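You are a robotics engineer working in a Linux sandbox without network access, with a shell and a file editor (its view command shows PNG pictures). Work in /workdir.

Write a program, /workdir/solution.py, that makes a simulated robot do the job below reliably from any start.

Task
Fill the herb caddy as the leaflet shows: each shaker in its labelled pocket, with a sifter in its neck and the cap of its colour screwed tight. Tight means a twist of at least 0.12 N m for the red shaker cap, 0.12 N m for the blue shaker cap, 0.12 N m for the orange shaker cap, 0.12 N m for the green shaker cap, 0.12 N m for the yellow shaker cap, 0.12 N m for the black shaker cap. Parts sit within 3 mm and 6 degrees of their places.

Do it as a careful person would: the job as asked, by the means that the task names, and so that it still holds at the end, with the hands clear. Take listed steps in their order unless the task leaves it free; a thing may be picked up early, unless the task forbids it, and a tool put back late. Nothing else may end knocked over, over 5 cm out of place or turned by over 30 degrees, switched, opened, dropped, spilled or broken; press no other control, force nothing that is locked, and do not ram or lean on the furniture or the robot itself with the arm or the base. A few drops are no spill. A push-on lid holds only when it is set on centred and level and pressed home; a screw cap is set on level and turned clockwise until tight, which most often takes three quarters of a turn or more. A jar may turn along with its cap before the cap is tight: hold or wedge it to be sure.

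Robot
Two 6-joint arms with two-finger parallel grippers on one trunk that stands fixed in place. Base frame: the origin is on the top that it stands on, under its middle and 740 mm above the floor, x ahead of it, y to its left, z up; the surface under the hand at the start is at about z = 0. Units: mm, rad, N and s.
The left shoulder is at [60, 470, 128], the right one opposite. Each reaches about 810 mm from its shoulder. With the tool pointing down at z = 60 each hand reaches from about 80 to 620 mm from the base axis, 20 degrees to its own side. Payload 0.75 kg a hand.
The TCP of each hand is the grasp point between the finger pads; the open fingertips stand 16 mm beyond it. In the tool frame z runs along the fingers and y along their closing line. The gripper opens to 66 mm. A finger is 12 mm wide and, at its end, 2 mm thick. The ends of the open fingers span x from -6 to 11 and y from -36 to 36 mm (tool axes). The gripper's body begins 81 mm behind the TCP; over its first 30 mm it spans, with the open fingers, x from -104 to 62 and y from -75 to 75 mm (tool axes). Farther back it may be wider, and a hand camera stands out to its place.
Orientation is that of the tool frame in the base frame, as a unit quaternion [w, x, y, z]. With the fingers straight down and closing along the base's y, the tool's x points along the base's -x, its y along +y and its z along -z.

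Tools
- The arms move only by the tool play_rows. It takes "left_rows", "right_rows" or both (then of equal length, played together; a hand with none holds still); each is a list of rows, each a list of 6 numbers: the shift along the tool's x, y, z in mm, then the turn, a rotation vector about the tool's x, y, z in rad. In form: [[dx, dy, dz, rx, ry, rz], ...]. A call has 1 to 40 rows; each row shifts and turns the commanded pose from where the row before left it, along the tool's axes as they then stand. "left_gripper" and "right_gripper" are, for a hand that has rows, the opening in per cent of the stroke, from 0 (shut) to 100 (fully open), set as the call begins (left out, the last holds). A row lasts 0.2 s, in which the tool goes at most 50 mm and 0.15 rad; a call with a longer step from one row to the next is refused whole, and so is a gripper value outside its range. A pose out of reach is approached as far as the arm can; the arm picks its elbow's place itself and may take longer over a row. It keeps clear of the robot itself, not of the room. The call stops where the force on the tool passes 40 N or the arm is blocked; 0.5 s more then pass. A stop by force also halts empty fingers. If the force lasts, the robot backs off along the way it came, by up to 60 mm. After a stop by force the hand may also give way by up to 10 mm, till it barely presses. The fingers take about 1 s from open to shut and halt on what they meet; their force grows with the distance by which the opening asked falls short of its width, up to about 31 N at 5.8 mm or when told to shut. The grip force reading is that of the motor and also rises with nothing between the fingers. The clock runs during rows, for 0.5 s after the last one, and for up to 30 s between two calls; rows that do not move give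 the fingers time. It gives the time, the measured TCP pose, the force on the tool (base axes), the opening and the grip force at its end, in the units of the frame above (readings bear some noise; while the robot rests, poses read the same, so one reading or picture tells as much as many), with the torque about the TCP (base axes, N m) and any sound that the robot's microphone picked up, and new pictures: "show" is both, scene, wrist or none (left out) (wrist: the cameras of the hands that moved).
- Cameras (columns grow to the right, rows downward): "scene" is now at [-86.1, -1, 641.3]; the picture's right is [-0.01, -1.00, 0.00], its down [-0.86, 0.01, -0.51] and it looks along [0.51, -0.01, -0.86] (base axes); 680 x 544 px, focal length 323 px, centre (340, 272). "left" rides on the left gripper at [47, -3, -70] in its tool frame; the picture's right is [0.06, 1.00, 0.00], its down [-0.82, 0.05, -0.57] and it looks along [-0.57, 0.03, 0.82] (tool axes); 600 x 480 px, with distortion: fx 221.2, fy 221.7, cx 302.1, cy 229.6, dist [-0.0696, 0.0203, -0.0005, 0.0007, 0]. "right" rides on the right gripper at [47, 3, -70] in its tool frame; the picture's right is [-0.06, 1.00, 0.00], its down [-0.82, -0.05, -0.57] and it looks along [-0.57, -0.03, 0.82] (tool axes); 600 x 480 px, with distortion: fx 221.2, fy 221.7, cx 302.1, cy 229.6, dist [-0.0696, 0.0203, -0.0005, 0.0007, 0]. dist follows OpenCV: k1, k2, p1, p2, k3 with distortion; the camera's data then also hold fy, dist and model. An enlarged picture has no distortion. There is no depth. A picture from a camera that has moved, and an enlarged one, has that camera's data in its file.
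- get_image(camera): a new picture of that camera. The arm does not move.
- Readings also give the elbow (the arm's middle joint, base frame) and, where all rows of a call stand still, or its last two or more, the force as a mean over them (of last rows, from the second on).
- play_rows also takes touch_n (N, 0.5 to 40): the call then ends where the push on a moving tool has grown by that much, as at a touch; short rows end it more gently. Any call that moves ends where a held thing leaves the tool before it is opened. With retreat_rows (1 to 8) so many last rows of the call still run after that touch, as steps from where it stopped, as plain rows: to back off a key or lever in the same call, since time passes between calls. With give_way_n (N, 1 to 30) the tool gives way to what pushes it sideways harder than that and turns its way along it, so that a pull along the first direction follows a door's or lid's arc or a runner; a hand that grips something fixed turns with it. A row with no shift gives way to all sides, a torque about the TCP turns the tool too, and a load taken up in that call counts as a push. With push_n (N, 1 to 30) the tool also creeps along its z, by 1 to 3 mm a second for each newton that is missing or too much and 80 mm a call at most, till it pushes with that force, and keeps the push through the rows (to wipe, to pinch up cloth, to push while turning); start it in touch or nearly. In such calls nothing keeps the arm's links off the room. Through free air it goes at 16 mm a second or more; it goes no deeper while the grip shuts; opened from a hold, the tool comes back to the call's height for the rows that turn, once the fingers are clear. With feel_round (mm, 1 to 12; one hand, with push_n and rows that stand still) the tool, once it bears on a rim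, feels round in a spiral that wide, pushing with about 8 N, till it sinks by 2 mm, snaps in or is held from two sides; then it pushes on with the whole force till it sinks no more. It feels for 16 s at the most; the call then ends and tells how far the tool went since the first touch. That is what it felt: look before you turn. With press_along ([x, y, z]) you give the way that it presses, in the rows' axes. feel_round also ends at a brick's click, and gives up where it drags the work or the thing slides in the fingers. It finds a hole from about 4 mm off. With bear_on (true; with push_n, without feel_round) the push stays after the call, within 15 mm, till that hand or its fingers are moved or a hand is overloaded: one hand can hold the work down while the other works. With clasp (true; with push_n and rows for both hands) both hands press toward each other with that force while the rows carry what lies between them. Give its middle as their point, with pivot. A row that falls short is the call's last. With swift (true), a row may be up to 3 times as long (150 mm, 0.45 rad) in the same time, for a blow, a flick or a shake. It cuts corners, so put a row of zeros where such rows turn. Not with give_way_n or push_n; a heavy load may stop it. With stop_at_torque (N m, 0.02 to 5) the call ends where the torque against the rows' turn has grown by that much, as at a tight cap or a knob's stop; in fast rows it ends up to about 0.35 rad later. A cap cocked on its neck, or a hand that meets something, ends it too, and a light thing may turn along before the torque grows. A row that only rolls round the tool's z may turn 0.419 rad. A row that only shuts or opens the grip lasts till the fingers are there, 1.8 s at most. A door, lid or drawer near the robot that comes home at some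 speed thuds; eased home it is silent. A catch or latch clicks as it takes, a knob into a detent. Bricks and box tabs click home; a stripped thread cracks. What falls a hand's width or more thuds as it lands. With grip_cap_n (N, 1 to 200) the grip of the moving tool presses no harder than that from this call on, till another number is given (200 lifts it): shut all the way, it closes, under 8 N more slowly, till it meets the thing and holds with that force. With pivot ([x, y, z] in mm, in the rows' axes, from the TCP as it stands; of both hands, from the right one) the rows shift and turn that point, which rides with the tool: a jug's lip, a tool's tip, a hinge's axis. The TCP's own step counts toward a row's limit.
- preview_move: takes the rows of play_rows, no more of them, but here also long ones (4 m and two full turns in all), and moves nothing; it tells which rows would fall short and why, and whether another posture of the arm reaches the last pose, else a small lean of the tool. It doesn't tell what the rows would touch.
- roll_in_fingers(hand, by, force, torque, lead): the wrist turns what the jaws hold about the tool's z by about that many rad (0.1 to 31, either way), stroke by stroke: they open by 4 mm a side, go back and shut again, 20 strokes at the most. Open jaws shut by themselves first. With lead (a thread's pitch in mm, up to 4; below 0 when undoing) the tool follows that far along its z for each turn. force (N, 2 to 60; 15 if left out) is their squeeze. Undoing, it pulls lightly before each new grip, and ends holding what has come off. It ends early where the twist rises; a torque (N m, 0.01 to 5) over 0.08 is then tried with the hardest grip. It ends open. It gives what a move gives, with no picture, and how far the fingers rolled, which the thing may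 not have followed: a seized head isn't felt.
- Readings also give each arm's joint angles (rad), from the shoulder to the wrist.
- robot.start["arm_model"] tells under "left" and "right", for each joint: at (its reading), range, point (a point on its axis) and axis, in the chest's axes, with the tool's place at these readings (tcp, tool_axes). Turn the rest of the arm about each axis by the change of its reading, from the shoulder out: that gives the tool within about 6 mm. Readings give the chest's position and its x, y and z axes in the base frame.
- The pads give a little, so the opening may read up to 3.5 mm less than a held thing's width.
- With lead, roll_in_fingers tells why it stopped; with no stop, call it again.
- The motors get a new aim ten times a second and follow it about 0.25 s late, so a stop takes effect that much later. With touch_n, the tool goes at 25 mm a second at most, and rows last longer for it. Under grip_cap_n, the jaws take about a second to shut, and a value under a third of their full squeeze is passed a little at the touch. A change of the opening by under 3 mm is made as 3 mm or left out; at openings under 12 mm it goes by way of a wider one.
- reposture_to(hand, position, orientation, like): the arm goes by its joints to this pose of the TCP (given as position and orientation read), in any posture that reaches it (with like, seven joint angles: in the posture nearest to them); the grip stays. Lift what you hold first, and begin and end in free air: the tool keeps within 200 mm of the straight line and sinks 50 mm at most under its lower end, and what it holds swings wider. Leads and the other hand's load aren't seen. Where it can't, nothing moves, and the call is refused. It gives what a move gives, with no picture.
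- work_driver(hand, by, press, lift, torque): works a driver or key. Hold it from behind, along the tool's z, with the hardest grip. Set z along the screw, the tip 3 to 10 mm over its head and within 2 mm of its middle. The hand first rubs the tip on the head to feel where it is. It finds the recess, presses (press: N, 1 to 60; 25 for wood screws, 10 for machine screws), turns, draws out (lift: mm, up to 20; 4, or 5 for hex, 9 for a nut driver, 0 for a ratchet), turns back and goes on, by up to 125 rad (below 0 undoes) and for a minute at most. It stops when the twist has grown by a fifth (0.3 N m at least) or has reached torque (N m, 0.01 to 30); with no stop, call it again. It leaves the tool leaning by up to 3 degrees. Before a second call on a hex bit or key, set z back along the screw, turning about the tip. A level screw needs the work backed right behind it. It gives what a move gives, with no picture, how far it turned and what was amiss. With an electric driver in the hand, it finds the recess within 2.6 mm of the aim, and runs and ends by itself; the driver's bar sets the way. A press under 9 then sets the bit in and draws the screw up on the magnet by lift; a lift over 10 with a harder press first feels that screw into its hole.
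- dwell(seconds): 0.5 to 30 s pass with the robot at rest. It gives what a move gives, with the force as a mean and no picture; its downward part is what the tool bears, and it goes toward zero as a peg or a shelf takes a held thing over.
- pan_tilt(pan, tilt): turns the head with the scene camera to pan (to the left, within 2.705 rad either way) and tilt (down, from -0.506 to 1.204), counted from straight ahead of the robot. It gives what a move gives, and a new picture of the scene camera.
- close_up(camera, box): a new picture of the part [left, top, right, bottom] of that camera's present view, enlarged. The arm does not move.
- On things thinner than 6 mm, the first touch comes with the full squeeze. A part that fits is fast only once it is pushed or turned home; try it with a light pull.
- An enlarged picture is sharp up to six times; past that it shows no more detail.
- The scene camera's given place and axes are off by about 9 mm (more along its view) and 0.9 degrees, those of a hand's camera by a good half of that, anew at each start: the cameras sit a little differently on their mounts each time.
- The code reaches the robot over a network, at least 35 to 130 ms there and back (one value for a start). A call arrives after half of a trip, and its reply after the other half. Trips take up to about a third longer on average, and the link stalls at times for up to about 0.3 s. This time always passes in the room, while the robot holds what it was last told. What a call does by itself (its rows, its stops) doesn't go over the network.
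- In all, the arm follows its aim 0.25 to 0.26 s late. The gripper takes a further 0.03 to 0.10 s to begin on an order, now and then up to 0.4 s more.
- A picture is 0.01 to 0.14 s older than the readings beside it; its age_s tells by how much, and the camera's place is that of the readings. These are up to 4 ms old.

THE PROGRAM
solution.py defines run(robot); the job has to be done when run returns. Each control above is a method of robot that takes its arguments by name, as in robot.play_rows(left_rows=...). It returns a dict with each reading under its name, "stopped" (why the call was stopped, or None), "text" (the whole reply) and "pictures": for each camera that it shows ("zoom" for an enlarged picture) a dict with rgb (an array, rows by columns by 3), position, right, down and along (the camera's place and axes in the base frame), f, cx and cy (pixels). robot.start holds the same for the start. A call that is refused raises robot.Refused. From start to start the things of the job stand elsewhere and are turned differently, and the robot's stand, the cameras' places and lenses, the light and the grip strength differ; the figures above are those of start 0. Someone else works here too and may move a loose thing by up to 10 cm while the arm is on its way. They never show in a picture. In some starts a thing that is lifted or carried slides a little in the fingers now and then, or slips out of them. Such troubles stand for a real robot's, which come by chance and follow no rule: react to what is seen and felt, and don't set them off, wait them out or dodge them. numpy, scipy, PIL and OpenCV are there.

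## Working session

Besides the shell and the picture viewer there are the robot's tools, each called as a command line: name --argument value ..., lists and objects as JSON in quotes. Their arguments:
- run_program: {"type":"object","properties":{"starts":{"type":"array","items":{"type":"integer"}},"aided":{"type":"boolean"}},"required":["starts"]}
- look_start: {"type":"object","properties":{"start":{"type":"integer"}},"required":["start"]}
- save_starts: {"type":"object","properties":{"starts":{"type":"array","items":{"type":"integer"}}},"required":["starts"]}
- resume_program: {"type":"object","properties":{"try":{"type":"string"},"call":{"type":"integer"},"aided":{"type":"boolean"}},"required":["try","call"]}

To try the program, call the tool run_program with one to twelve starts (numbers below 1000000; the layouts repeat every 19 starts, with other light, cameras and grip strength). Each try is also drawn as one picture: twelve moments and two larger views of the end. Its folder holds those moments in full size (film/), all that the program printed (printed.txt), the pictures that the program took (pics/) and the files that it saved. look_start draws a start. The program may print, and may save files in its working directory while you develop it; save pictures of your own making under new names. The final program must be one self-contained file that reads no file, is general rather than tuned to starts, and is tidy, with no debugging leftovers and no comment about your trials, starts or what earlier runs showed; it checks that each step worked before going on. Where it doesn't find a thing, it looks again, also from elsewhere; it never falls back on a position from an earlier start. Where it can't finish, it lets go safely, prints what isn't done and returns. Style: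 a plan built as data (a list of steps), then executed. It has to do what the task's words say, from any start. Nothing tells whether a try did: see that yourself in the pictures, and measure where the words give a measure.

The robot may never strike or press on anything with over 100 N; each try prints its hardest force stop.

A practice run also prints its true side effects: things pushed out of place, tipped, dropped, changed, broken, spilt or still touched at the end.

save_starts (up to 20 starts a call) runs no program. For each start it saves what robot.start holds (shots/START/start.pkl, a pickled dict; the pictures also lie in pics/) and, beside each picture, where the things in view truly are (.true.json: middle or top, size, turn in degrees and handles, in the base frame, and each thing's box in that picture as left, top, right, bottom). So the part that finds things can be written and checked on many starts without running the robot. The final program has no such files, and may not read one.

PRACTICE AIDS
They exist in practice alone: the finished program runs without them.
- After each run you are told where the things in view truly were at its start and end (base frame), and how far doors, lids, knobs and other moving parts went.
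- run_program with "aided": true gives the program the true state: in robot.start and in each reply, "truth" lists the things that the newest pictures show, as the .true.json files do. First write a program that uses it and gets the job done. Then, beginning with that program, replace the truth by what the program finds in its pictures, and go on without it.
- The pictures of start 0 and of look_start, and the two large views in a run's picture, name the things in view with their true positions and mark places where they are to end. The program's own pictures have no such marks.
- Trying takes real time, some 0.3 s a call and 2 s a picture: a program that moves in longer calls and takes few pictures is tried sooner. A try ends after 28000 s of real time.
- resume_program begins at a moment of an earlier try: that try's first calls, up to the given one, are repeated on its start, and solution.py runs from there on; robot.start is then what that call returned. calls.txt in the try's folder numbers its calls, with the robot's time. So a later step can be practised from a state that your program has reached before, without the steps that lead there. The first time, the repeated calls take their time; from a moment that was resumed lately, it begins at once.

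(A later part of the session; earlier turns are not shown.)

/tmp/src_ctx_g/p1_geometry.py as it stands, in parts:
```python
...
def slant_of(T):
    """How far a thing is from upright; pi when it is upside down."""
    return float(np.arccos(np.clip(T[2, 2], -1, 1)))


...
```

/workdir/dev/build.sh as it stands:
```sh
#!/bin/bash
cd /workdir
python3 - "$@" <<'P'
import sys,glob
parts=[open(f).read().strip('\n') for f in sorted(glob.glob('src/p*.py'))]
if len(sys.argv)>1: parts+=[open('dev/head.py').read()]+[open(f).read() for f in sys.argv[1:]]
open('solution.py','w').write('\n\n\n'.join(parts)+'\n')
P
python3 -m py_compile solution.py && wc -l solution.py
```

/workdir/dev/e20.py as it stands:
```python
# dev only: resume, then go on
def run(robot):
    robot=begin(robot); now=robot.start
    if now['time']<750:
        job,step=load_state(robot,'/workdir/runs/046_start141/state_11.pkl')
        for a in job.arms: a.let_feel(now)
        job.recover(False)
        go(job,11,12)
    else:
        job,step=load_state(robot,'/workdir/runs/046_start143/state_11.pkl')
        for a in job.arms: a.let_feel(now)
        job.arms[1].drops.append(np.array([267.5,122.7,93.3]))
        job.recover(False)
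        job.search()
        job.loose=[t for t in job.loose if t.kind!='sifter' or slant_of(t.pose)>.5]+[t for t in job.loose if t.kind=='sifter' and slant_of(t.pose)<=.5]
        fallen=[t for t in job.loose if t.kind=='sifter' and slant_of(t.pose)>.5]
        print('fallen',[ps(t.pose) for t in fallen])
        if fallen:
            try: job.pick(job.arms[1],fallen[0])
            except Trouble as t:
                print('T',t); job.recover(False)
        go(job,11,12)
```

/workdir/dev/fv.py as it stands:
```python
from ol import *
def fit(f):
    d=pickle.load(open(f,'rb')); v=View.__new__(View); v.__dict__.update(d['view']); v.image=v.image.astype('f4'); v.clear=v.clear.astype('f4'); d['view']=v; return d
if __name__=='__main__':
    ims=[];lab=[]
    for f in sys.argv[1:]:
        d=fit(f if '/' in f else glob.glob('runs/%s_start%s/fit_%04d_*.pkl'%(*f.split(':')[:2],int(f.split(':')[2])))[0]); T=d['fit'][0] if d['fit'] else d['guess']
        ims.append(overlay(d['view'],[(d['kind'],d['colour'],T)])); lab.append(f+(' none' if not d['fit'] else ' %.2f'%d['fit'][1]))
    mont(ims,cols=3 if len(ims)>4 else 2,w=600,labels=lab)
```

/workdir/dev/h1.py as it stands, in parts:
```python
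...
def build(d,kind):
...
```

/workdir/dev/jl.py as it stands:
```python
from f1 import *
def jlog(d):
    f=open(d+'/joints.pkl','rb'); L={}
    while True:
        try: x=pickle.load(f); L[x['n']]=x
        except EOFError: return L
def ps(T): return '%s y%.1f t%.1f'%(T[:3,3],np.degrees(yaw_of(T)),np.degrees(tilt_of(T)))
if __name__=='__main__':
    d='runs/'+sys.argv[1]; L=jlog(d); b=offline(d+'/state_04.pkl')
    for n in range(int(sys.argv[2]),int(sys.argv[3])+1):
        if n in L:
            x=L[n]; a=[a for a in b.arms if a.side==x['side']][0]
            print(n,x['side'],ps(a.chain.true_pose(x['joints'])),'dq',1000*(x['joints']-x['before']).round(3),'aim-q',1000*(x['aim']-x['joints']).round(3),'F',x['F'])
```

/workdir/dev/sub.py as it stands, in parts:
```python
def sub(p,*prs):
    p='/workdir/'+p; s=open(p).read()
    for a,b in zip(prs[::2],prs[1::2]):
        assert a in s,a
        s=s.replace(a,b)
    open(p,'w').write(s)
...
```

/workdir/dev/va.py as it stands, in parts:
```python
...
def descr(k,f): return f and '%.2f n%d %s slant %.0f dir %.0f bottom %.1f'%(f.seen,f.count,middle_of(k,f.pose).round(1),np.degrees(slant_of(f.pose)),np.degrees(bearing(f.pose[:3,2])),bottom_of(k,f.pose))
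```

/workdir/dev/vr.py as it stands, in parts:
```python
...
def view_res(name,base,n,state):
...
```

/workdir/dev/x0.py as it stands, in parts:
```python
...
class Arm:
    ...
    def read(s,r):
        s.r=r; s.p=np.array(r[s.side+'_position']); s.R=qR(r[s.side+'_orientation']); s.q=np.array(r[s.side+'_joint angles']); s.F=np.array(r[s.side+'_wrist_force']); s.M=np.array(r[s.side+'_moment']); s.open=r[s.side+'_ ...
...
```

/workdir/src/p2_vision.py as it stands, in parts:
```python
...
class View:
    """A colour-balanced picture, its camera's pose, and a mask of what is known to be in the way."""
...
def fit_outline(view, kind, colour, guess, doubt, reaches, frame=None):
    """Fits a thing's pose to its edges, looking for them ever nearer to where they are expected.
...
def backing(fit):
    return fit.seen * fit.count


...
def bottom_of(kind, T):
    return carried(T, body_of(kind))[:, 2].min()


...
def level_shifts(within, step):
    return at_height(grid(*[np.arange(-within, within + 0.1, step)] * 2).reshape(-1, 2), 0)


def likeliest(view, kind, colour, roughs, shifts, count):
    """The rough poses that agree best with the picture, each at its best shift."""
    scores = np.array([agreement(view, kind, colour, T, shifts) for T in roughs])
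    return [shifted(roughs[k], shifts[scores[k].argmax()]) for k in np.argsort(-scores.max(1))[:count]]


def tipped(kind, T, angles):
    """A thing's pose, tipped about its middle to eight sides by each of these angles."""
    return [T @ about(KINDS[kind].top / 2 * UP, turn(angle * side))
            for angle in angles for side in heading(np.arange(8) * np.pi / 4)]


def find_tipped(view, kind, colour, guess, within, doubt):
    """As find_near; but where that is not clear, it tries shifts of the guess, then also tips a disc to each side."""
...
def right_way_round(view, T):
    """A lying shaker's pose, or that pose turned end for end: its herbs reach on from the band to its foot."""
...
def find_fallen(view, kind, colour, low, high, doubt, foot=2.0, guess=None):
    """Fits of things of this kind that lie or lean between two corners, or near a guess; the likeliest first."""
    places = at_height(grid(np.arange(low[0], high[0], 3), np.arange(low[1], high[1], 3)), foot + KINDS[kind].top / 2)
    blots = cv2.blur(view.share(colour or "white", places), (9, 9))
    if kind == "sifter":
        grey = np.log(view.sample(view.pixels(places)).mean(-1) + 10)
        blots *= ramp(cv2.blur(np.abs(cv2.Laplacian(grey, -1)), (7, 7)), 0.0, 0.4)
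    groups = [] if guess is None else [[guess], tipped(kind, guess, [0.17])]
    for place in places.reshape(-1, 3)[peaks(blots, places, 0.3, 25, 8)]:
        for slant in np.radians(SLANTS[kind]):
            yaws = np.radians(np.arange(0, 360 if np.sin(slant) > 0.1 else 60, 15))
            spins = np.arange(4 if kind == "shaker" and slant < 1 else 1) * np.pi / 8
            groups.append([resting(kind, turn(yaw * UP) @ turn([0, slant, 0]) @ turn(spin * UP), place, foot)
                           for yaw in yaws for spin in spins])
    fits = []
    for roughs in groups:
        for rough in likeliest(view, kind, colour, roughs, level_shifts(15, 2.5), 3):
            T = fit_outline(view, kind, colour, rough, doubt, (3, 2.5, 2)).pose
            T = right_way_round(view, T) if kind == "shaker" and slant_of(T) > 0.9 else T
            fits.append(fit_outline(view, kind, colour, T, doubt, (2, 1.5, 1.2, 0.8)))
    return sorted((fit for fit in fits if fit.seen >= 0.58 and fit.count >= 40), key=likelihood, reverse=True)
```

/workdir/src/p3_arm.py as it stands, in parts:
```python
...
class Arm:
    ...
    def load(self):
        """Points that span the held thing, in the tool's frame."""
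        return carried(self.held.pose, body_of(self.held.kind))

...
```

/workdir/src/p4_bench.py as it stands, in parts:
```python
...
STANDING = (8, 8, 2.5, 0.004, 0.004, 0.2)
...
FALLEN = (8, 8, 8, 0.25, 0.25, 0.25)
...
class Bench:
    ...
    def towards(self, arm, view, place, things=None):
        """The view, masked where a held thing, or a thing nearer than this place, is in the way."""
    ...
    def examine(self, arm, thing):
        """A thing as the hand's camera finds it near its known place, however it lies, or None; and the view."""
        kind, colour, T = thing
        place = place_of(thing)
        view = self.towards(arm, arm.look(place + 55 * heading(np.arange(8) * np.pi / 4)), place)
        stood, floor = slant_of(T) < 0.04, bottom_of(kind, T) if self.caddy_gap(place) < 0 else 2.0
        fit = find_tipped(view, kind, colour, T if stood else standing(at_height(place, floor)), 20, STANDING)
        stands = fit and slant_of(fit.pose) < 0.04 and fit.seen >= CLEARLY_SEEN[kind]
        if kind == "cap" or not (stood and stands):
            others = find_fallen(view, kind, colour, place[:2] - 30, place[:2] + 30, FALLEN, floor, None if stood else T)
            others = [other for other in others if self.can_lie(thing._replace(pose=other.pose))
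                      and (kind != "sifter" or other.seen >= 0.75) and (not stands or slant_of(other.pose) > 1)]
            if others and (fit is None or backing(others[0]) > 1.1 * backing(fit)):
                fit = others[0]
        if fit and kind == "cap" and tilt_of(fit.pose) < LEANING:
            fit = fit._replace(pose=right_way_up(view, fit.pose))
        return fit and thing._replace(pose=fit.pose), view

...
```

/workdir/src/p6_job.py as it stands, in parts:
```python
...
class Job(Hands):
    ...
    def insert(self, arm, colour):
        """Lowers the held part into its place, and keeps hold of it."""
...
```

View /workdir/pics/m.png

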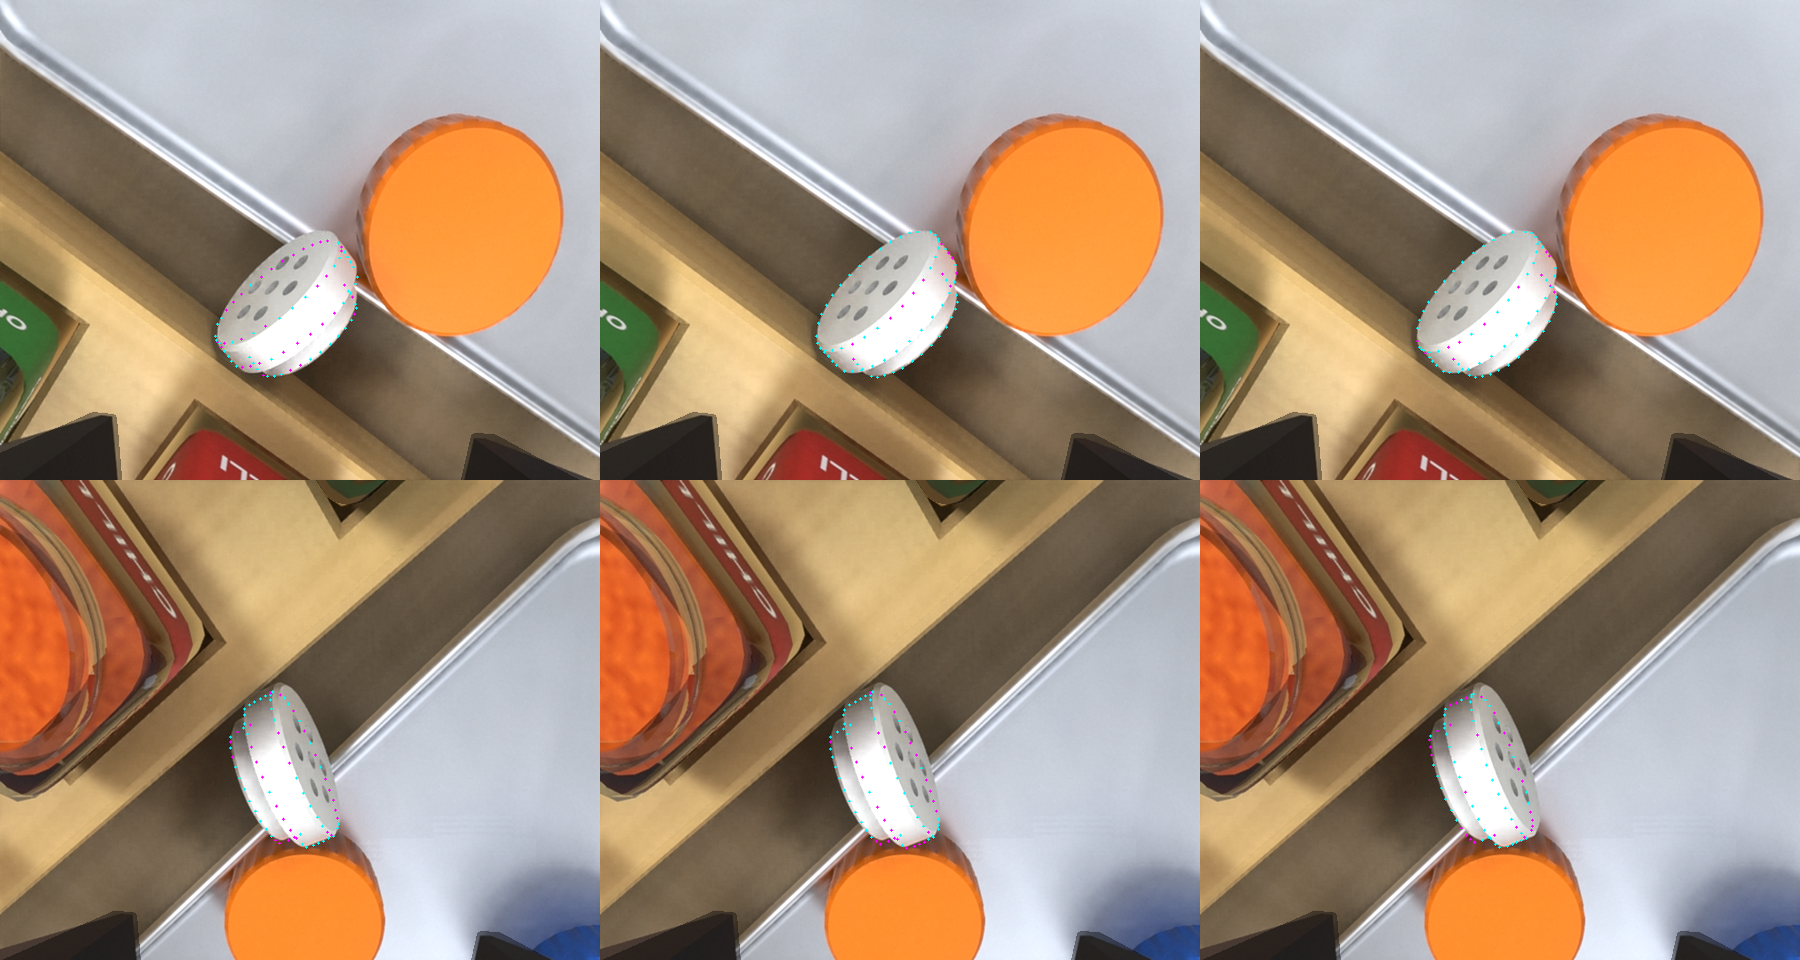

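```bash
cd /workdir && python3 - <<'E'
import sys; sys.path.insert(0,'dev')
from sub import *
sub('src/p2_vision.py','''    fits = []
    for roughs in groups:
        for rough in likeliest(view, kind, colour, roughs, level_shifts(15, 2.5), 3):
            T = fit_outline(view, kind, colour, rough, doubt, (3, 2.5, 2)).pose
            T = right_way_round(view, T) if kind == "shaker" and slant_of(T) > 0.9 else T
            fits.append(fit_outline(view, kind, colour, T, doubt, (2, 1.5, 1.2, 0.8)))
    return''','''
    def fits_of(roughs, shifts):
        for rough in likeliest(view, kind, colour, roughs, shifts, 3):
            T = fit_outline(view, kind, colour, rough, doubt, (3, 2.5, 2)).pose
            T = right_way_round(view, T) if kind == "shaker" and slant_of(T) > 0.9 else T
            yield fit_outline(view, kind, colour, T, doubt, (2, 1.5, 1.2, 0.8))

    fits = [fit for roughs in groups for fit in fits_of(roughs, level_shifts(15, 2.5))]
    for best in sorted(fits, key=backing)[-2:]:
        fits += [fit for rough in tipped(kind, best.pose, [0.17]) for fit in fits_of([rough], level_shifts(3, 1.5))]
    return''')
E
dev/build.sh dev/e20.py; head -12 dev/f1.py
cat > dev/vr2.py <<'E'
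from vr import *
for n,place in ((29,(270,124)),(121,(267,128)),(21,(410,-135)),(46,(313,-142)),(75,(295,356)),(98,(306,-131)),(72,(197,139)),(81,(413,357)),(104,(487,-157)),(92,(268,-46))):
    b,a,v=view_res('049:143',485,n,'runs/046_start143/state_11.pkl')
    place=np.array([*place,20.])
    v=b.towards(a,v,place)
    F=find_fallen(v,'sifter',None,place[:2]-30,place[:2]+30,FALLEN,2.0)
    print(n,[descr('sifter',f) for f in F[:2]])
E
time python3 dev/vr2.py
```

```text
2299 solution.py
from ol import *
class FR:
    Refused=Exception
def offline(path):
    d=pickle.load(open(path,'rb')); r=FR(); r.start=d['start']; b=Job(r)
    b.__dict__.update({k:v for k,v in (d.get('own') or {k:d[k] for k in('levelling','caddy','seated')}).items()}); b.loose=[Thing(*t) for t in d['loose']]
    b.overview=View.__new__(View); b.overview.__dict__.update(d['overview']); b.overview.image=b.overview.image.astype('f4')
    for a,x in zip(b.arms,d['arms']):
        a.chain.errors=x.pop('errors'); h=x.pop('held'); a.__dict__.update(x); a.held=h and Thing(*h)
    return b
def topmap(b,z=0):
    G=at_height(grid(np.arange(600,-120,-2),np.arange(600,-600,-2)),z)
29 ['0.93 n70 [269.  124.3  25.9] slant 79 dir 161 bottom 8.3', '0.91 n70 [268.9 124.4  26.5] slant 79 dir 161 bottom 8.8']
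121 ['0.93 n70 [269.3 125.2  25.8] slant 79 dir 161 bottom 8.2', '0.89 n67 [269.2 125.1  26.4] slant 79 dir 161 bottom 8.8']
21 ['0.65 n66 [ 418.  -136.9    0.1] slant 57 dir 73 bottom -15.4', '0.64 n65 [ 412.6 -137.3   13.2] slant 56 dir 86 bottom -2.3']
46 ['0.64 n65 [ 307.6 -134.8    3.4] slant 52 dir 86 bottom -11.9']
75 ['0.69 n70 [301.1 361.7  30. ] slant 75 dir 76 bottom 12.5', '0.66 n67 [299.7 361.4  25.5] slant 67 dir 84 bottom 8.7']
98 ['0.69 n70 [ 307.9 -138.7   18.4] slant 42 dir 95 bottom 3.9', '0.66 n67 [ 310.1 -143.7   28.5] slant 49 dir 92 bottom 13.4']
72 []
81 []
104 []
92 []
real	0m32.275s
user	0m32.340s
sys	0m0.084s
```

```bash
cd /workdir && ls -la /tmp/*.pkl | tail -20; cat dev/h9.py | head -40
```

```text
-rw-r--r-- 1 agent agent 599749150 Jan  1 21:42 /tmp/034_cap.pkl
-rw-r--r-- 1 agent agent    501355 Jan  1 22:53 /tmp/038_caddy.pkl
-rw-r--r-- 1 agent agent     12934 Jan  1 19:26 /tmp/fallen.pkl
-rw-r--r-- 1 agent agent      4028 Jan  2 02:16 /tmp/fx_cap.pkl
-rw-r--r-- 1 agent agent      8019 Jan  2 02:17 /tmp/fx_shaker.pkl
-rw-r--r-- 1 agent agent     26546 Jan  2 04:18 /tmp/fx_sifter.pkl
-rw-r--r-- 1 agent agent 155311389 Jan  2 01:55 /tmp/held_040_cap.pkl
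-rw-r--r-- 1 agent agent  81682772 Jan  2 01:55 /tmp/held_040_shaker.pkl
-rw-r--r-- 1 agent agent 127700211 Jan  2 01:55 /tmp/held_040_sifter.pkl
-rw-r--r-- 1 agent agent 193276164 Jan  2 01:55 /tmp/held_041_cap.pkl
-rw-r--r-- 1 agent agent 117346732 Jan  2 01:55 /tmp/held_041_shaker.pkl
-rw-r--r-- 1 agent agent 170266852 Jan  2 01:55 /tmp/held_041_sifter.pkl
-rw-r--r-- 1 agent agent 117346646 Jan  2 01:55 /tmp/held_045_cap.pkl
-rw-r--r-- 1 agent agent 130002019 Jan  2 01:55 /tmp/held_045_shaker.pkl
-rw-r--r-- 1 agent agent 118496676 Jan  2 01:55 /tmp/held_045_sifter.pkl
-rw-r--r-- 1 agent agent    218623 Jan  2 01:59 /tmp/ht_cap.pkl
-rw-r--r-- 1 agent agent    153877 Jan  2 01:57 /tmp/ht_shaker.pkl
-rw-r--r-- 1 agent agent    194895 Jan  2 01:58 /tmp/ht_sifter.pkl
-rw-r--r-- 1 agent agent    551208 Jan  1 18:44 /tmp/j.pkl
from h2 import *
from multiprocessing import Pool
def job(i):
    d=D[i]; v=live(d); G=d['guess']; typ=d['type']; c=d['colour']
    if typ=='held':
        seat=inverse(d['tool'])@G; G=d['tool']@pose(DOWN,seat[:3,3]*[1,0,1])
    a=(v,'cap',c,G,20 if typ=='examine' else 8,IN_HAND if typ=='held' else STANDING)
    f=find_near(*a); g=find_tipped(*a); base=d['tool']@pose(DOWN) if typ=='held' else np.eye(4)
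    s=lambda x:'None' if x is None else 's%.2f b%.0f %s sl%s'%(x.seen,backing(x),(inverse(base)@x.pose)[:3,3].round(1),np.degrees((inverse(base)@x.pose)[:2,2]).round(0))
    if f is None or f.seen<.8: return '%s %s %s | %s | %s'%(d['name'],typ,c,s(f),'=' if g is f or f and g.seen==f.seen else s(g)), overlay(v,[('cap',c,g.pose if g else G)],crop=1.2)
if __name__=='__main__':
    R=[r for r in Pool(2).map(job,range(len(D))) if r]
    for r in R: print(r[0])
    R=[r for r in R if r[0].endswith('=') or r[0].endswith('None')]
    mont([r[1] for r in R][:15],cols=5,w=340,labels=[r[0][:16] for r in R][:15])
```

```bash
cd /workdir && cat > dev/x1.py <<'E'
# offline: does examine keep standing caps standing?
from h1 import *
from multiprocessing import Pool
def live(d):
    v=View.__new__(View); v.__dict__.update(d['view']); v.image=v.image.astype('f4'); v.clear=v.clear.astype('f4'); return v
def one(d):
    out=[]
    for x in build(d,'cap'):
        if x['type']!='examine': continue
        v=live(x); p=x['guess'][:3,3]; c=x['colour']
        fit=find_tipped(v,'cap',c,x['guess'],20,STANDING)
        F=[f for f in find_fallen(v,'cap',c,p[:2]-30,p[:2]+30,FALLEN,2.0) if slant_of(f.pose)>1 and -6<bottom_of('cap',f.pose)<22]
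        out.append((x['name'],c,fit and round(fit.seen,2),fit and round(backing(fit)),F and (round(backing(F[0])/backing(fit),2) if fit else None,round(np.degrees(slant_of(F[0].pose))))))
    return out
if __name__=='__main__':
    R=sum(Pool(2).map(one,sorted(glob.glob('runs/041_*'))),[])
    R.sort(key=lambda r:-(r[4] and r[4][0] or 0))
    print(len(R)); [print(r) for r in R[:12]]
E
time python3 dev/x1.py
```

```text
102
('131:731', 'black', np.float64(0.99), 92, (np.float64(0.53), 156))
('129:714', 'black', np.float64(1.0), 85, (np.float64(0.52), 157))
('212:713', 'black', np.float64(1.0), 98, (np.float64(0.52), 160))
('128:691', 'black', np.float64(1.0), 92, (np.float64(0.51), 160))
('127:478', 'orange', np.float64(1.0), 92, (np.float64(0.5), 177))
('130:739', 'black', np.float64(1.0), 94, (np.float64(0.5), 178))
('122:659', 'black', np.float64(1.0), 89, (np.float64(0.49), 177))
('122:677', 'black', np.float64(0.91), 81, (np.float64(0.49), 165))
('123:684', 'black', np.float64(0.95), 84, (np.float64(0.49), 160))
('131:797', 'yellow', np.float64(1.0), 95, (np.float64(0.49), 178))
('130:489', 'orange', np.float64(0.99), 97, (np.float64(0.46), 179))
('124:512', 'red', np.float64(1.0), 96, (np.float64(0.45), 155))
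real	5m29.961s
user	10m4.594s
sys	0m1.572s
```

resume_program --try "046_start143" --call 485 --aided true

```text
start 143: the program ran to its end; ended at 1035 s after 70 calls; force stops 0; side effects: none; picture: runs/050_start143/film.png
truly, at the start (base frame, mm): bamboo herb caddy middle [298.0, 36.0, 17.0], turned -7.0 degrees; garlic shaker middle [395.0, 361.0, 41.0], turned -96.0 degrees; white sifter middle [249.0, 363.0, 11.0], turned -91.0 degrees; oregano shaker middle [393.0, 289.0, 41.0], turned -87.0 degrees; white sifter middle [247.0, 291.0, 11.0], turned -91.0 degrees; salt shaker middle [392.0, 217.0, 41.0], turned -83.0 degrees; white sifter middle [246.0, 219.0, 11.0], turned -91.0 degrees; chilli shaker middle [400.0, -167.0, 41.0], turned -94.0 degrees; white sifter middle [254.0, -170.0, 11.0], turned -89.0 degrees; pepper shaker middle [402.0, -239.0, 41.0], turned -85.0 degrees; white sifter middle [118.0, -243.0, 7.0], turned 15.0 degrees; seasoning shaker middle [403.0, -311.0, 41.0], turned -81.0 degrees; white sifter middle [170.0, -346.0, 7.0], turned 83.0 degrees; red shaker cap middle [322.0, 362.0, 15.0], turned -91.0 degrees; blue shaker cap middle [320.0, 290.0, 15.0], turned -91.0 degrees; orange shaker cap middle [319.0, 218.0, 15.0], turned -91.0 degrees
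truly, at the end (base frame, mm): bamboo herb caddy middle [288.0, 25.0, 17.0], turned -6.0 degrees; garlic shaker middle [208.0, 1.0, 49.0], turned 174.0 degrees; white sifter middle [294.0, 74.0, 87.0], turned 17.0 degrees; oregano shaker middle [217.0, 83.0, 49.0], turned 174.0 degrees; white sifter middle [282.0, 128.0, 26.0], turned 54.0 degrees; salt shaker middle [360.0, -15.0, 49.0], turned -6.0 degrees; white sifter middle [368.0, 67.0, 87.0], turned -30.0 degrees; chilli shaker middle [294.0, 74.0, 49.0], turned -5.0 degrees; white sifter middle [254.0, -170.0, 11.0], turned -89.0 degrees; pepper shaker middle [284.0, -7.0, 49.0], turned -96.0 degrees; white sifter middle [118.0, -243.0, 7.0], turned 15.0 degrees; seasoning shaker middle [368.0, 67.0, 49.0], turned -6.0 degrees; white sifter middle [170.0, -346.0, 7.0], turned 83.0 degrees; red shaker cap middle [317.0, 329.0, 15.0], turned -90.0 degrees; blue shaker cap middle [261.0, 244.0, 15.0], turned -132.0 degrees; orange shaker cap middle [306.0, 162.0, 15.0], turned -44.0 degrees
```

```bash
cd /workdir && cut -c1-260 runs/050_start143/out.txt; cat runs/050_start143/printed.txt | tail -5
```

```text
    gather ([('cap', 'black'), ('sifter', None)], [('sifter', None, '[218.4 264.8   8.8]', 0), ('cap', 'black', '[ 311.5 -317.    16.5]', 1), ('cap', 'black', '[ 314.3 -317.3   13.3]', 0), ('cap', 'black', '[540.7 -14.2  19.7]', 111), ('cap', 'black', '[ 299.2
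    survey ([('cap', 'black'), ('sifter', None)], []) #6-10
      see sifter None w20 NONE #13
        fallen []
    examine None #12-13
      see cap black w20 [ 0.1 -0.1  0.4  0.  -0.2  2.1] s1.00 n94 #18
    examine ('[ 311.6 -317.1   16.9]', 'slant 0') #17-18
      see sifter None w20 NONE #21
        fallen [('[ 416.4 -138.    10.4]', '79 s0.68 n51'), ('[ 414.9 -138.9   15.9]', '77 s0.60 n47')]
    examine None #20-21
      see sifter None w20 NONE #24
        fallen []
    examine None #23-24
      see sifter None w20 NONE #29
        fallen [('[195.7 348.2  18. ]', '66 s0.77 n78'), ('[229.4 338.1   8.8]', '102 s0.64 n65')]
    examine ('[195.7 348.2  18. ]', 'slant 66') #28-29
    search [] #10-29
fallen ['[202.1 347.8  15.2] y178.8 t66.2']
      see sifter None w20 NONE #32
        fallen [('[228.1 330.6  13.6]', '2 s0.60 n60'), ('[234.3 330.5   6.9]', '29 s0.67 n64')]
    examine None #31-32
T the part is not where it was
    gather ([('sifter', None)], [('sifter', None, '[267.3 133.3   9.1]', 42), ('sifter', None, '[402.5 147.5  21.4]', 142), ('sifter', None, '[ 428.7 -207.3   16.9]', 132)]) #44-44
    survey ([('sifter', None)], []) #38-44
STEP 11 put a sifter in the red shaker call 508 t 976.5 real 0
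      see sifter None w20 NONE #47
        fallen [('[269.1 124.7  26.6]', '79 s0.94 n72'), ('[269.3 124.6  26. ]', '79 s0.92 n72')]
    examine ('[269.1 124.7  26.6]', 'slant 79') #46-47
    search [] #44-47
      see sifter None w20 [ 1.9 -1.4  3.8 -0.  -0.  -0.1] s1.00 n98 #50
    examine ('[235.2 326.   13.4]', 'slant 0') #49-50
      see sifter None w8 [-0.   0.2 -0.2  0.  -0.   0.3] s1.00 n99 #52
    pick ('left', 'sifter', None, '[233.3 327.3   2.5] y29.1 t0.1', 34.0) #47-55
    check_caddy [ 0.1  0.6  0.3 -0. ] #57-58
      see shaker red w2 [ 0.2 -0.2  0.3  0.  -0.1  0. ] s0.70 n66 #59
      see sifter None w8 [-0.   0.   0.3  0.2  0.2 -0.4] s1.00 n92 #60
    check_held [ 4.4  0.  23.6] y-74.9 t0.3 p0 #59-60
    dip ('8.8', '[ 0.  -0.2 -8.5]', [0.3, 1.3, 2.7]) #62-63
    dip ('6.4', '[ 0.3 -0.5 -1.5]', [-5.2, 7.5, 7.0]) #63-64
      see sifter None w8 [ 0.2  0.1 -0.2  0.1 -0.3  0.2] s1.00 n92 #65
    check_held [ 4.2 -0.1 23.8] y-75.1 t0.4 p0 #64-65
    lower (True, '[ 0.7 -0.5  0.8  0.3 -0.5]', 'r461') #60-65
      see sifter red w10 [ 0.4 -0.3  0.1  0.1 -0.1  1.4] s1.00 n99 #70
    confirm [ 1.1 -0.  68.1] y142.9 t0.1 #68-70
DONE call 534 t 1034.9 real 57
```

```bash
cd /workdir && cat dev/fx.py
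```

```text
# all close looks at fallen (or absent) things
from fv import *
import re
from multiprocessing import Pool
fs=[]
for d in sorted(glob.glob('runs/03[3-9]_*')+glob.glob('runs/04*_*')):
    if not os.path.exists(d+'/out.txt'): continue
    for l in open(d+'/out.txt'):
        m=re.match(r'      see %s (\w+) w20 (NONE|.*s0\.[0-7]\d n\d+) #(\d+)'%sys.argv[1],l)
        if m and os.path.exists(f:=d+'/fit_%04d_%s.pkl'%(int(m[3]),sys.argv[1])): fs.append(f)
def one(f):
    d=fit(f); p=middle_of(d['kind'],d['guess']); F=find_fallen(d['view'],d['kind'],d['colour'],p[:2]-30,p[:2]+30,FALLEN,d['guess'][2,3]); return F and tuple(F[0])
with Pool(2) as p: R=p.map(one,fs)
pickle.dump(list(zip(fs,R)),open('/tmp/fx_%s.pkl'%sys.argv[1],'wb'))
ims=[];lab=[]
for f,r in sorted(zip(fs,R),key=lambda x:x[1][1] if x[1] else 0):
    d=fit(f); n=f[5:8]+':'+f.split('start')[1].split('/')[0]+':'+f.split('fit_')[1][:4]
    print(n,r and ('%.2f n%d slant %.0f'%(r[1],r[2],np.degrees(slant_of(r[0]))),middle_of(d['kind'],r[0])))
    ims.append(overlay(d['view'],[(d['kind'],d['colour'],r[0])] if r else [])); lab.append(n+(' %.2f n%d'%r[1:3] if r else ''))
mont(ims[:36],cols=6,w=330,labels=lab[:36])
```

```bash
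cd /workdir && python3 -c "
import pickle
O=dict(pickle.load(open('/tmp/fx_sifter.pkl','rb'))); pickle.dump(O,open('/tmp/fx_old.pkl','wb'))"; sed -i "s/glob.glob('runs\/04\*_\*')/glob.glob('runs\/0[45]*_*')/" dev/fx.py; sed -i 's/mont(ims\[:36\],cols=6,w=330,labels=lab\[:36\])/mont(ims[-42:-6],cols=6,w=330,labels=lab[-42:-6])/' dev/fx.py; time python3 dev/fx.py sifter | grep -v "\[\]" | tail -70
```

```text
046:143:1484 ('0.58 n59 slant 71', array([173.74, 185.53,  -0.3 ]))
049:143:0075 ('0.58 n59 slant 66', array([303.07, 360.27,  18.47]))
046:143:1357 ('0.59 n55 slant 77', array([483.51, -48.21,  30.07]))
046:143:1179 ('0.59 n57 slant 110', array([ 486.65, -143.22,   15.17]))
046:143:1276 ('0.59 n60 slant 58', array([ 183.32, -221.82,   11.07]))
046:143:0844 ('0.59 n46 slant 57', array([269.24, 123.64,  18.09]))
046:143:0868 ('0.59 n60 slant 53', array([ 309.64, -137.63,   13.14]))
046:143:1060 ('0.59 n60 slant 78', array([271.17, 123.32,  17.44]))
046:143:1228 ('0.59 n60 slant 82', array([269.25, 124.81,  25.13]))
046:143:1449 ('0.59 n60 slant 52', array([ 312.13, -138.34,   13.42]))
050:143:0032 ('0.59 n60 slant 19', array([217.73, 332.86,  33.7 ]))
046:143:0785 ('0.60 n56 slant 111', array([ 199.67, -348.07,   19.81]))
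045:139:0729 ('0.60 n58 slant 90', array([479.87, 171.08,  25.55]))
046:143:1068 ('0.60 n57 slant 97', array([ 411.94, -129.01,   -7.11]))
049:143:0021 ('0.60 n60 slant 62', array([ 372.68, -131.14,   -0.47]))
045:139:0809 ('0.60 n61 slant 81', array([ 334.4 , -419.58,   -0.48]))
046:143:1113 ('0.60 n61 slant 52', array([409.42, 139.37,   1.46]))
046:143:1173 ('0.61 n62 slant 55', array([ 183.63, -158.83,    6.3 ]))
045:141:0604 ('0.61 n45 slant 102', array([444.37, 368.11, -10.97]))
046:143:1369 ('0.61 n58 slant 112', array([ 198.89, -345.2 ,   15.35]))
046:143:1003 ('0.61 n62 slant 57', array([ 315.71, -141.62,   21.42]))
046:143:0495 ('0.62 n48 slant 90', array([ 418.99, -131.38,   -5.99]))
045:139:0792 ('0.62 n63 slant 64', array([244.31, 335.62,   9.18]))
049:143:0046 ('0.62 n63 slant 52', array([ 297.8 , -136.57,    9.25]))
046:143:0690 ('0.63 n47 slant 81', array([276.46, -16.96,  93.22]))
046:143:1142 ('0.63 n47 slant 82', array([269.93, 123.46,  23.75]))
046:143:0779 ('0.63 n61 slant 117', array([ 412.47, -341.75,   42.06]))
045:139:0748 ('0.63 n64 slant 75', array([477.16, 169.16,   7.66]))
046:143:0627 ('0.63 n64 slant 77', array([304.08, 360.79,  21.71]))
046:143:0987 ('0.64 n61 slant 88', array([ 192.47, -151.84,   28.46]))
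046:143:1267 ('0.65 n50 slant 102', array([ 476.05, -154.77,   28.81]))
046:143:0598 ('0.65 n51 slant 84', array([ 465.63, -132.1 ,    6.75]))
046:143:1009 ('0.66 n51 slant 103', array([ 476.06, -153.09,   23.64]))
046:143:0503 ('0.66 n67 slant 60', array([407.06, 141.24,   5.76]))
046:143:1236 ('0.67 n52 slant 92', array([ 413.5 , -131.53,    3.05]))
046:143:0746 ('0.67 n68 slant 49', array([256.82, 128.7 ,  26.87]))
046:143:1427 ('0.67 n68 slant 57', array([ 183.18, -241.5 ,    9.81]))
046:143:1242 ('0.68 n69 slant 78', array([ 196.3 , -167.19,   13.84]))
046:143:1363 ('0.68 n69 slant 59', array([ 426.22, -339.03,    1.03]))
034:109:0393 ('0.71 n55 slant 110', array([ 528.66, -136.22,   31.3 ]))
046:143:0509 ('0.71 n54 slant 74', array([268.26, 125.35,  26.53]))
046:143:0770 ('0.71 n42 slant 74', array([ 300.36, -151.89,   13.53]))
046:143:1261 ('0.71 n42 slant 89', array([ 300.44, -147.69,   23.24]))
046:143:1510 ('0.73 n46 slant 77', array([268.24, 125.36,  25.05]))
046:143:1147 ('0.74 n58 slant 91', array([ 411.15, -130.4 ,   -3.63]))
050:143:0021 ('0.77 n47 slant 96', array([ 408.93, -129.12,   -4.58]))
046:143:1317 ('0.84 n63 slant 80', array([269.38, 124.03,  25.06]))
049:143:0121 ('0.84 n63 slant 79', array([269.32, 125.23,  25.7 ]))
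049:143:0029 ('0.85 n64 slant 79', array([269.04, 124.22,  25.8 ]))
033:7:0236 ('0.87 n137 slant 179', array([390.88, -83.28,   8.87]))
045:141:0551 ('0.88 n98 slant 142', array([370.44, 179.5 ,  16.26]))
041:129:0327 ('0.90 n86 slant 1', array([ 273.43, -405.93,   13.38]))
046:143:0911 ('0.90 n138 slant 180', array([ 232.13, -250.08,   13.65]))
046:143:0839 ('0.90 n139 slant 179', array([ 231.98, -250.24,   13.74]))
038:111:0444 ('0.91 n89 slant 1', array([ 138.65, -193.65,    9.66]))
046:143:1416 ('0.94 n95 slant 80', array([268.78, 124.99,  27.56]))
046:143:1507 ('0.94 n95 slant 80', array([268.84, 124.8 ,  27.99]))
045:134:0782 ('0.95 n149 slant 180', array([147.05, 107.28,   9.75]))
050:143:0047 ('0.96 n73 slant 80', array([269.15, 124.75,  26.69]))
038:109:0466 ('0.97 n97 slant 46', array([266.34,   2.56,  89.01]))
033:5:0233 ('1.00 n93 slant 20', array([ 283.04, -133.6 ,   16.99]))
046:143:1455 ('1.00 n100 slant 0', array([344.32, -19.72,  87.28]))
050:143:0029 ('1.00 n100 slant 1', array([235.49, 326.05,  13.45]))
real	3m20.139s
user	6m28.481s
sys	0m0.702s
```

```bash
cd /workdir && sed -i 's/other.seen >= 0.75/other.seen >= 0.8/' src/p4_bench.py && grep -n "seen >= 0.8" src/p4_bench.py && dev/build.sh dev/e20.py
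```

```text
241:                      and (kind != "sifter" or other.seen >= 0.8) and (not stands or slant_of(other.pose) > 1)]
2299 solution.py
```

resume_program --try "046_start143" --call 485 --aided true

```text
start 143: the program ran to its end; ended at 1131 s after 97 calls; force stops 0; side effects: none; picture: runs/051_start143/film.png
truly, at the start (base frame, mm): bamboo herb caddy middle [298.0, 36.0, 17.0], turned -7.0 degrees; garlic shaker middle [395.0, 361.0, 41.0], turned -96.0 degrees; white sifter middle [249.0, 363.0, 11.0], turned -91.0 degrees; oregano shaker middle [393.0, 289.0, 41.0], turned -87.0 degrees; white sifter middle [247.0, 291.0, 11.0], turned -91.0 degrees; salt shaker middle [392.0, 217.0, 41.0], turned -83.0 degrees; white sifter middle [246.0, 219.0, 11.0], turned -91.0 degrees; chilli shaker middle [400.0, -167.0, 41.0], turned -94.0 degrees; white sifter middle [254.0, -170.0, 11.0], turned -89.0 degrees; pepper shaker middle [402.0, -239.0, 41.0], turned -85.0 degrees; white sifter middle [118.0, -243.0, 7.0], turned 15.0 degrees; seasoning shaker middle [403.0, -311.0, 41.0], turned -81.0 degrees; white sifter middle [170.0, -346.0, 7.0], turned 83.0 degrees; red shaker cap middle [322.0, 362.0, 15.0], turned -91.0 degrees; blue shaker cap middle [320.0, 290.0, 15.0], turned -91.0 degrees; orange shaker cap middle [319.0, 218.0, 15.0], turned -91.0 degrees
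truly, at the end (base frame, mm): bamboo herb caddy middle [288.0, 25.0, 17.0], turned -6.0 degrees; garlic shaker middle [208.0, 1.0, 49.0], turned 174.0 degrees; white sifter middle [294.0, 74.0, 87.0], turned 17.0 degrees; oregano shaker middle [217.0, 83.0, 49.0], turned 174.0 degrees; white sifter middle [102.0, 141.0, 18.0], turned -84.0 degrees; salt shaker middle [360.0, -15.0, 49.0], turned -6.0 degrees; white sifter middle [368.0, 67.0, 87.0], turned -30.0 degrees; chilli shaker middle [294.0, 75.0, 49.0], turned -6.0 degrees; white sifter middle [254.0, -170.0, 11.0], turned -89.0 degrees; pepper shaker middle [284.0, -7.0, 49.0], turned -96.0 degrees; white sifter middle [118.0, -243.0, 7.0], turned 15.0 degrees; seasoning shaker middle [368.0, 67.0, 49.0], turned -6.0 degrees; white sifter middle [170.0, -346.0, 7.0], turned 83.0 degrees; red shaker cap middle [317.0, 329.0, 15.0], turned -90.0 degrees; blue shaker cap middle [261.0, 244.0, 15.0], turned -132.0 degrees; orange shaker cap middle [306.0, 162.0, 15.0], turned -44.0 degrees
```

```bash
cd /workdir && cut -c1-260 runs/051_start143/out.txt; cat runs/051_start143/printed.txt | tail -5
```

```text
    gather ([('cap', 'black'), ('sifter', None)], [('sifter', None, '[218.4 264.8   8.8]', 0), ('cap', 'black', '[ 311.5 -317.    16.5]', 1), ('cap', 'black', '[ 314.3 -317.3   13.3]', 0), ('cap', 'black', '[540.7 -14.2  19.7]', 111), ('cap', 'black', '[ 299.2
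    survey ([('cap', 'black'), ('sifter', None)], []) #6-10
      see sifter None w20 NONE #13
        fallen []
    examine None #12-13
      see cap black w20 [ 0.   0.1  0.5  0.  -0.1  1.8] s1.00 n94 #18
    examine ('[ 311.5 -316.9   17. ]', 'slant 0') #17-18
      see sifter None w20 NONE #21
        fallen [('[ 416.1 -130.9   -8. ]', '90 s0.66 n51'), ('[ 413.5 -137.5    7.9]', '59 s0.63 n64')]
    examine None #20-21
      see sifter None w20 NONE #26
        fallen [('[195.5 345.4  15.8]', '69 s0.74 n75'), ('[193.9 343.6   5. ]', '66 s0.70 n71')]
    examine None #25-26
      see sifter None w20 NONE #31
        fallen []
    examine None #30-31
    gather ([('sifter', None)], [('sifter', None, '[268.8 125.   28.3]', 79)]) #36-36
      see sifter None w20 NONE #39
        fallen [('[269.3 125.2  29.8]', '77 s0.82 n49'), ('[268.6 125.4  24.9]', '80 s0.63 n61')]
    examine ('[269.3 125.2  29.8]', 'slant 77') #38-39
    search [] #10-39
fallen ['[275.8 122.9  28.2] y169.1 t76.5']
      see sifter None w20 NONE #41
        fallen [('[269.1 125.2  27.6]', '77 s0.83 n52'), ('[267.  125.9  19.7]', '78 s0.84 n51')]
    examine ('[269.1 125.2  27.6]', 'slant 77') #40-41
T the sifter had to be taken out of a gap first
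    gather ([('cap', 'black'), ('sifter', None)], [('cap', 'black', '[ 311.5 -316.9   17. ]', 0), ('cap', 'black', '[ 314.1 -317.2   13.7]', 0), ('cap', 'black', '[ 301.1 -305.1   26.8]', 21), ('sifter', None, '[ 88.4 138.5  20.5]', 89), ('sifter', None, '[401
    survey ([('cap', 'black'), ('sifter', None)], []) #58-64
STEP 11 put a sifter in the red shaker call 528 t 1046.2 real 0
      see cap black w20 [ 0.3 -0.2 -0.2 -0.   0.  -6. ] s1.00 n92 #67
    examine ('[ 311.8 -317.    16.9]', 'slant 0') #66-67
      see sifter None w20 NONE #72
        fallen [('[ 89.9 140.   17.9]', '90 s0.96 n74'), ('[ 89.9 140.   17.7]', '90 s0.95 n74')]
    examine ('[ 89.9 140.   17.9]', 'slant 90') #71-72
    search [] #64-72
      see sifter None w20 [ 1.7 -1.4  3.9 -0.  -0.  -0.1] s1.00 n98 #75
    examine ('[235.  325.9  13.5]', 'slant 0') #74-75
      see sifter None w8 [-0.   0.3  0.1 -0.  -0.1 -0.1] s1.00 n100 #77
    pick ('left', 'sifter', None, '[233.3 327.4   2.6] y29.1 t0.1', 34.0) #72-81
    check_caddy [0.4 0.4 0.4 0.1] #83-84
      see shaker red w2 [ 0.3 -0.1  0.2  0.1 -0.1 -0.3] s0.73 n69 #85
      see sifter None w8 [ 0.1  0.  -0.8  0.1 -0.   0.3] s1.00 n92 #86
    check_held [ 3.2 -0.1 24.5] y-75.2 t0.0 p0 #85-86
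    dip ('8.1', '[ 0.3 -0.6 -6.1]', [-0.1, -1.7, 3.7]) #88-89
    dip ('4.0', '[ 0.3 -0.5 -2.7]', [0.7, -1.3, 3.0]) #89-90
    dip ('5.5', '[ 0.3 -0.1 -1. ]', [-5.5, 7.9, 5.8]) #90-91
      see sifter None w8 [-0.  -0.   0.2  0.2 -0.   0. ] s1.00 n92 #92
    check_held [ 3.2 -0.1 24.3] y-75.3 t0.3 p0 #91-92
    lower (True, '[ 0.5 -1.2  0.6  0.6 -0.3]', 'r461') #86-92
      see sifter red w10 [-0.1 -0.6 -0.1 -0.  -0.   0.7] s1.00 n99 #97
    confirm [ 0.7 -0.4 67.9] y142.5 t0.0 #95-97
DONE call 561 t 1130.0 real 77
```

```bash
cd /workdir && cp -r src /tmp/src_ctx_h && dev/build.sh && awk 'length>120{print FILENAME":"FNR": "length": "$0}' src/*.py; python3 - <<'E'
import ast,re,collections
s=open('/workdir/solution.py').read(); t=ast.parse(s)
names=collections.Counter(n.id for n in ast.walk(t) if isinstance(n,ast.Name) and isinstance(n.ctx,ast.Load))
attrs=collections.Counter(n.attr for n in ast.walk(t) if isinstance(n,ast.Attribute) and isinstance(n.ctx,ast.Load))
for n in t.body:
    if isinstance(n,ast.Assign):
        for x in ast.walk(n.targets[0]):
            if isinstance(x,ast.Name) and not names[x.id]: print('unused const',x.id)
    if isinstance(n,(ast.FunctionDef,ast.ClassDef)) and not names[n.name]: print('unused def',n.name)
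    if isinstance(n,(ast.Import,ast.ImportFrom)):
        for a in n.names:
            if not names[a.asname or a.name]: print('unused import',a.name)
    if isinstance(n,ast.ClassDef):
        for m in n.body:
            if isinstance(m,ast.FunctionDef) and not attrs[m.name] and m.name!='__init__': print('unused method',m.name)
for n in ast.walk(t):
    if isinstance(n,ast.Attribute) and isinstance(n.ctx,ast.Store) and not attrs[n.attr]: print('unused attr',n.attr)
    if isinstance(n,ast.FunctionDef):
        loads={x.id for x in ast.walk(n) if isinstance(x,ast.Name) and isinstance(x.ctx,ast.Load)}
        for a in n.args.args:
            if a.arg not in loads and a.arg!='self': print('unused arg',n.name,a.arg)
        for x in ast.walk(n):
            if isinstance(x,ast.Name) and isinstance(x.ctx,ast.Store) and x.id not in loads and x.id!='_': print('unused local',n.name,x.id)
E
```

```text
2158 solution.py
src/p2_vision.py:225: 123:         return [ring(radius - bevel / 2, top - bevel / 4, count, lambda *wall: facing(*wall, eye) > 0.05, 1, inner, outer)]
src/p2_vision.py:251: 126:     seen = apart(points + (eye - points) * points[:, 2:] / np.maximum(points[:, 2:] - eye[2], 1), np.zeros(2)) < PLUG_BORE - 1
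src/p2_vision.py:263: 140:             underside_outline(eye, CAP_RADIUS, 0.9, 72, "any", "any" if sides[0] == "dark" else sides[1]), mouth_outline(eye, CAP_BORE, 48),
src/p2_vision.py:282: 125:         return np.vstack([circle(PLUG_RADIUS, 0, 24)[0]] + [circle(SIFTER_RADIUS, z, 24)[0] for z in (PLUG_TOP, SIFTER_TOP)])
src/p2_vision.py:377: 121:     maps = {kind: cv2.blur(view.share(kind, at_height(places, foot + CADDY_TOP)), (3, 3)) for kind in (*POCKETS, "wood")}
src/p2_vision.py:424: 124:     return [standing(places[i], yaws[best[i]] + twist) for i in peaks(score, places, 0.2, 6, 8) for twist in (0, np.pi / 4)]
src/p2_vision.py:511: 121: SLANTS = {"shaker": (15, 30, 50, 70, 90, 110), "sifter": (25, 55, 90, 125, 155, 180), "cap": (25, 55, 90, 125, 155, 180)}
src/p4_bench.py:125: 122:         known = [thing[:2] for thing in self.loose + self.things_in_caddy() + [arm.held for arm in self.arms if arm.held]]
src/p4_bench.py:147: 121:             found, hints = standing_fits[part] + fits(find_fallen, part, fallen, self.things_in_caddy() + self.loose), []
src/p4_bench.py:239: 121:             others = find_fallen(view, kind, colour, place[:2] - 30, place[:2] + 30, FALLEN, floor, None if stood else T)
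src/p5_work.py:58: 129:     points = at_height(place_of(thing), bottom_of(thing.kind, thing.pose) + 9) + spots[..., :1] * across + spots[..., 1:] * along
src/p5_work.py:289: 123:         choices = [(place, bearing(place - arm.chain.shoulder) + side * np.pi / 2) for place in places for side in (-1, 1)]
src/p5_work.py:298: 124:         """Turns a thing that is held askew upright: lays it down, leans the hand and grips it anew, as often as need be."""
src/p5_work.py:310: 131:             quarters = min(range(-2, 3), key=lambda count: (max(abs(pitch - count * np.pi / 2 - np.mean(SWING)), 1.0), abs(count)))
src/p6_job.py:39: 124:             swept = swept[np.minimum(self.caddy_gap(swept), self.caddy_gap(swept + (eye - swept) * CADDY_TOP / eye[2])) > 4]
src/p6_job.py:41: 121:             return 10 * max(self.reach_to(pockets + shift).max() - EASY_REACH, 0) + np.linalg.norm(shift) + 1e4 * blocked
src/p6_job.py:48: 124:         if all(self.reach_to(self.pocket(colour)[:3, 3]) < WORKING_REACH for colour in POCKETS if colour not in self.tight):
unused def run
unused arg caddy_outline eye
unused arg caddy_outline colour
unused arg sifter_outline colour
unused arg spot_caddy colour
unused arg spot_sifter colour
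```

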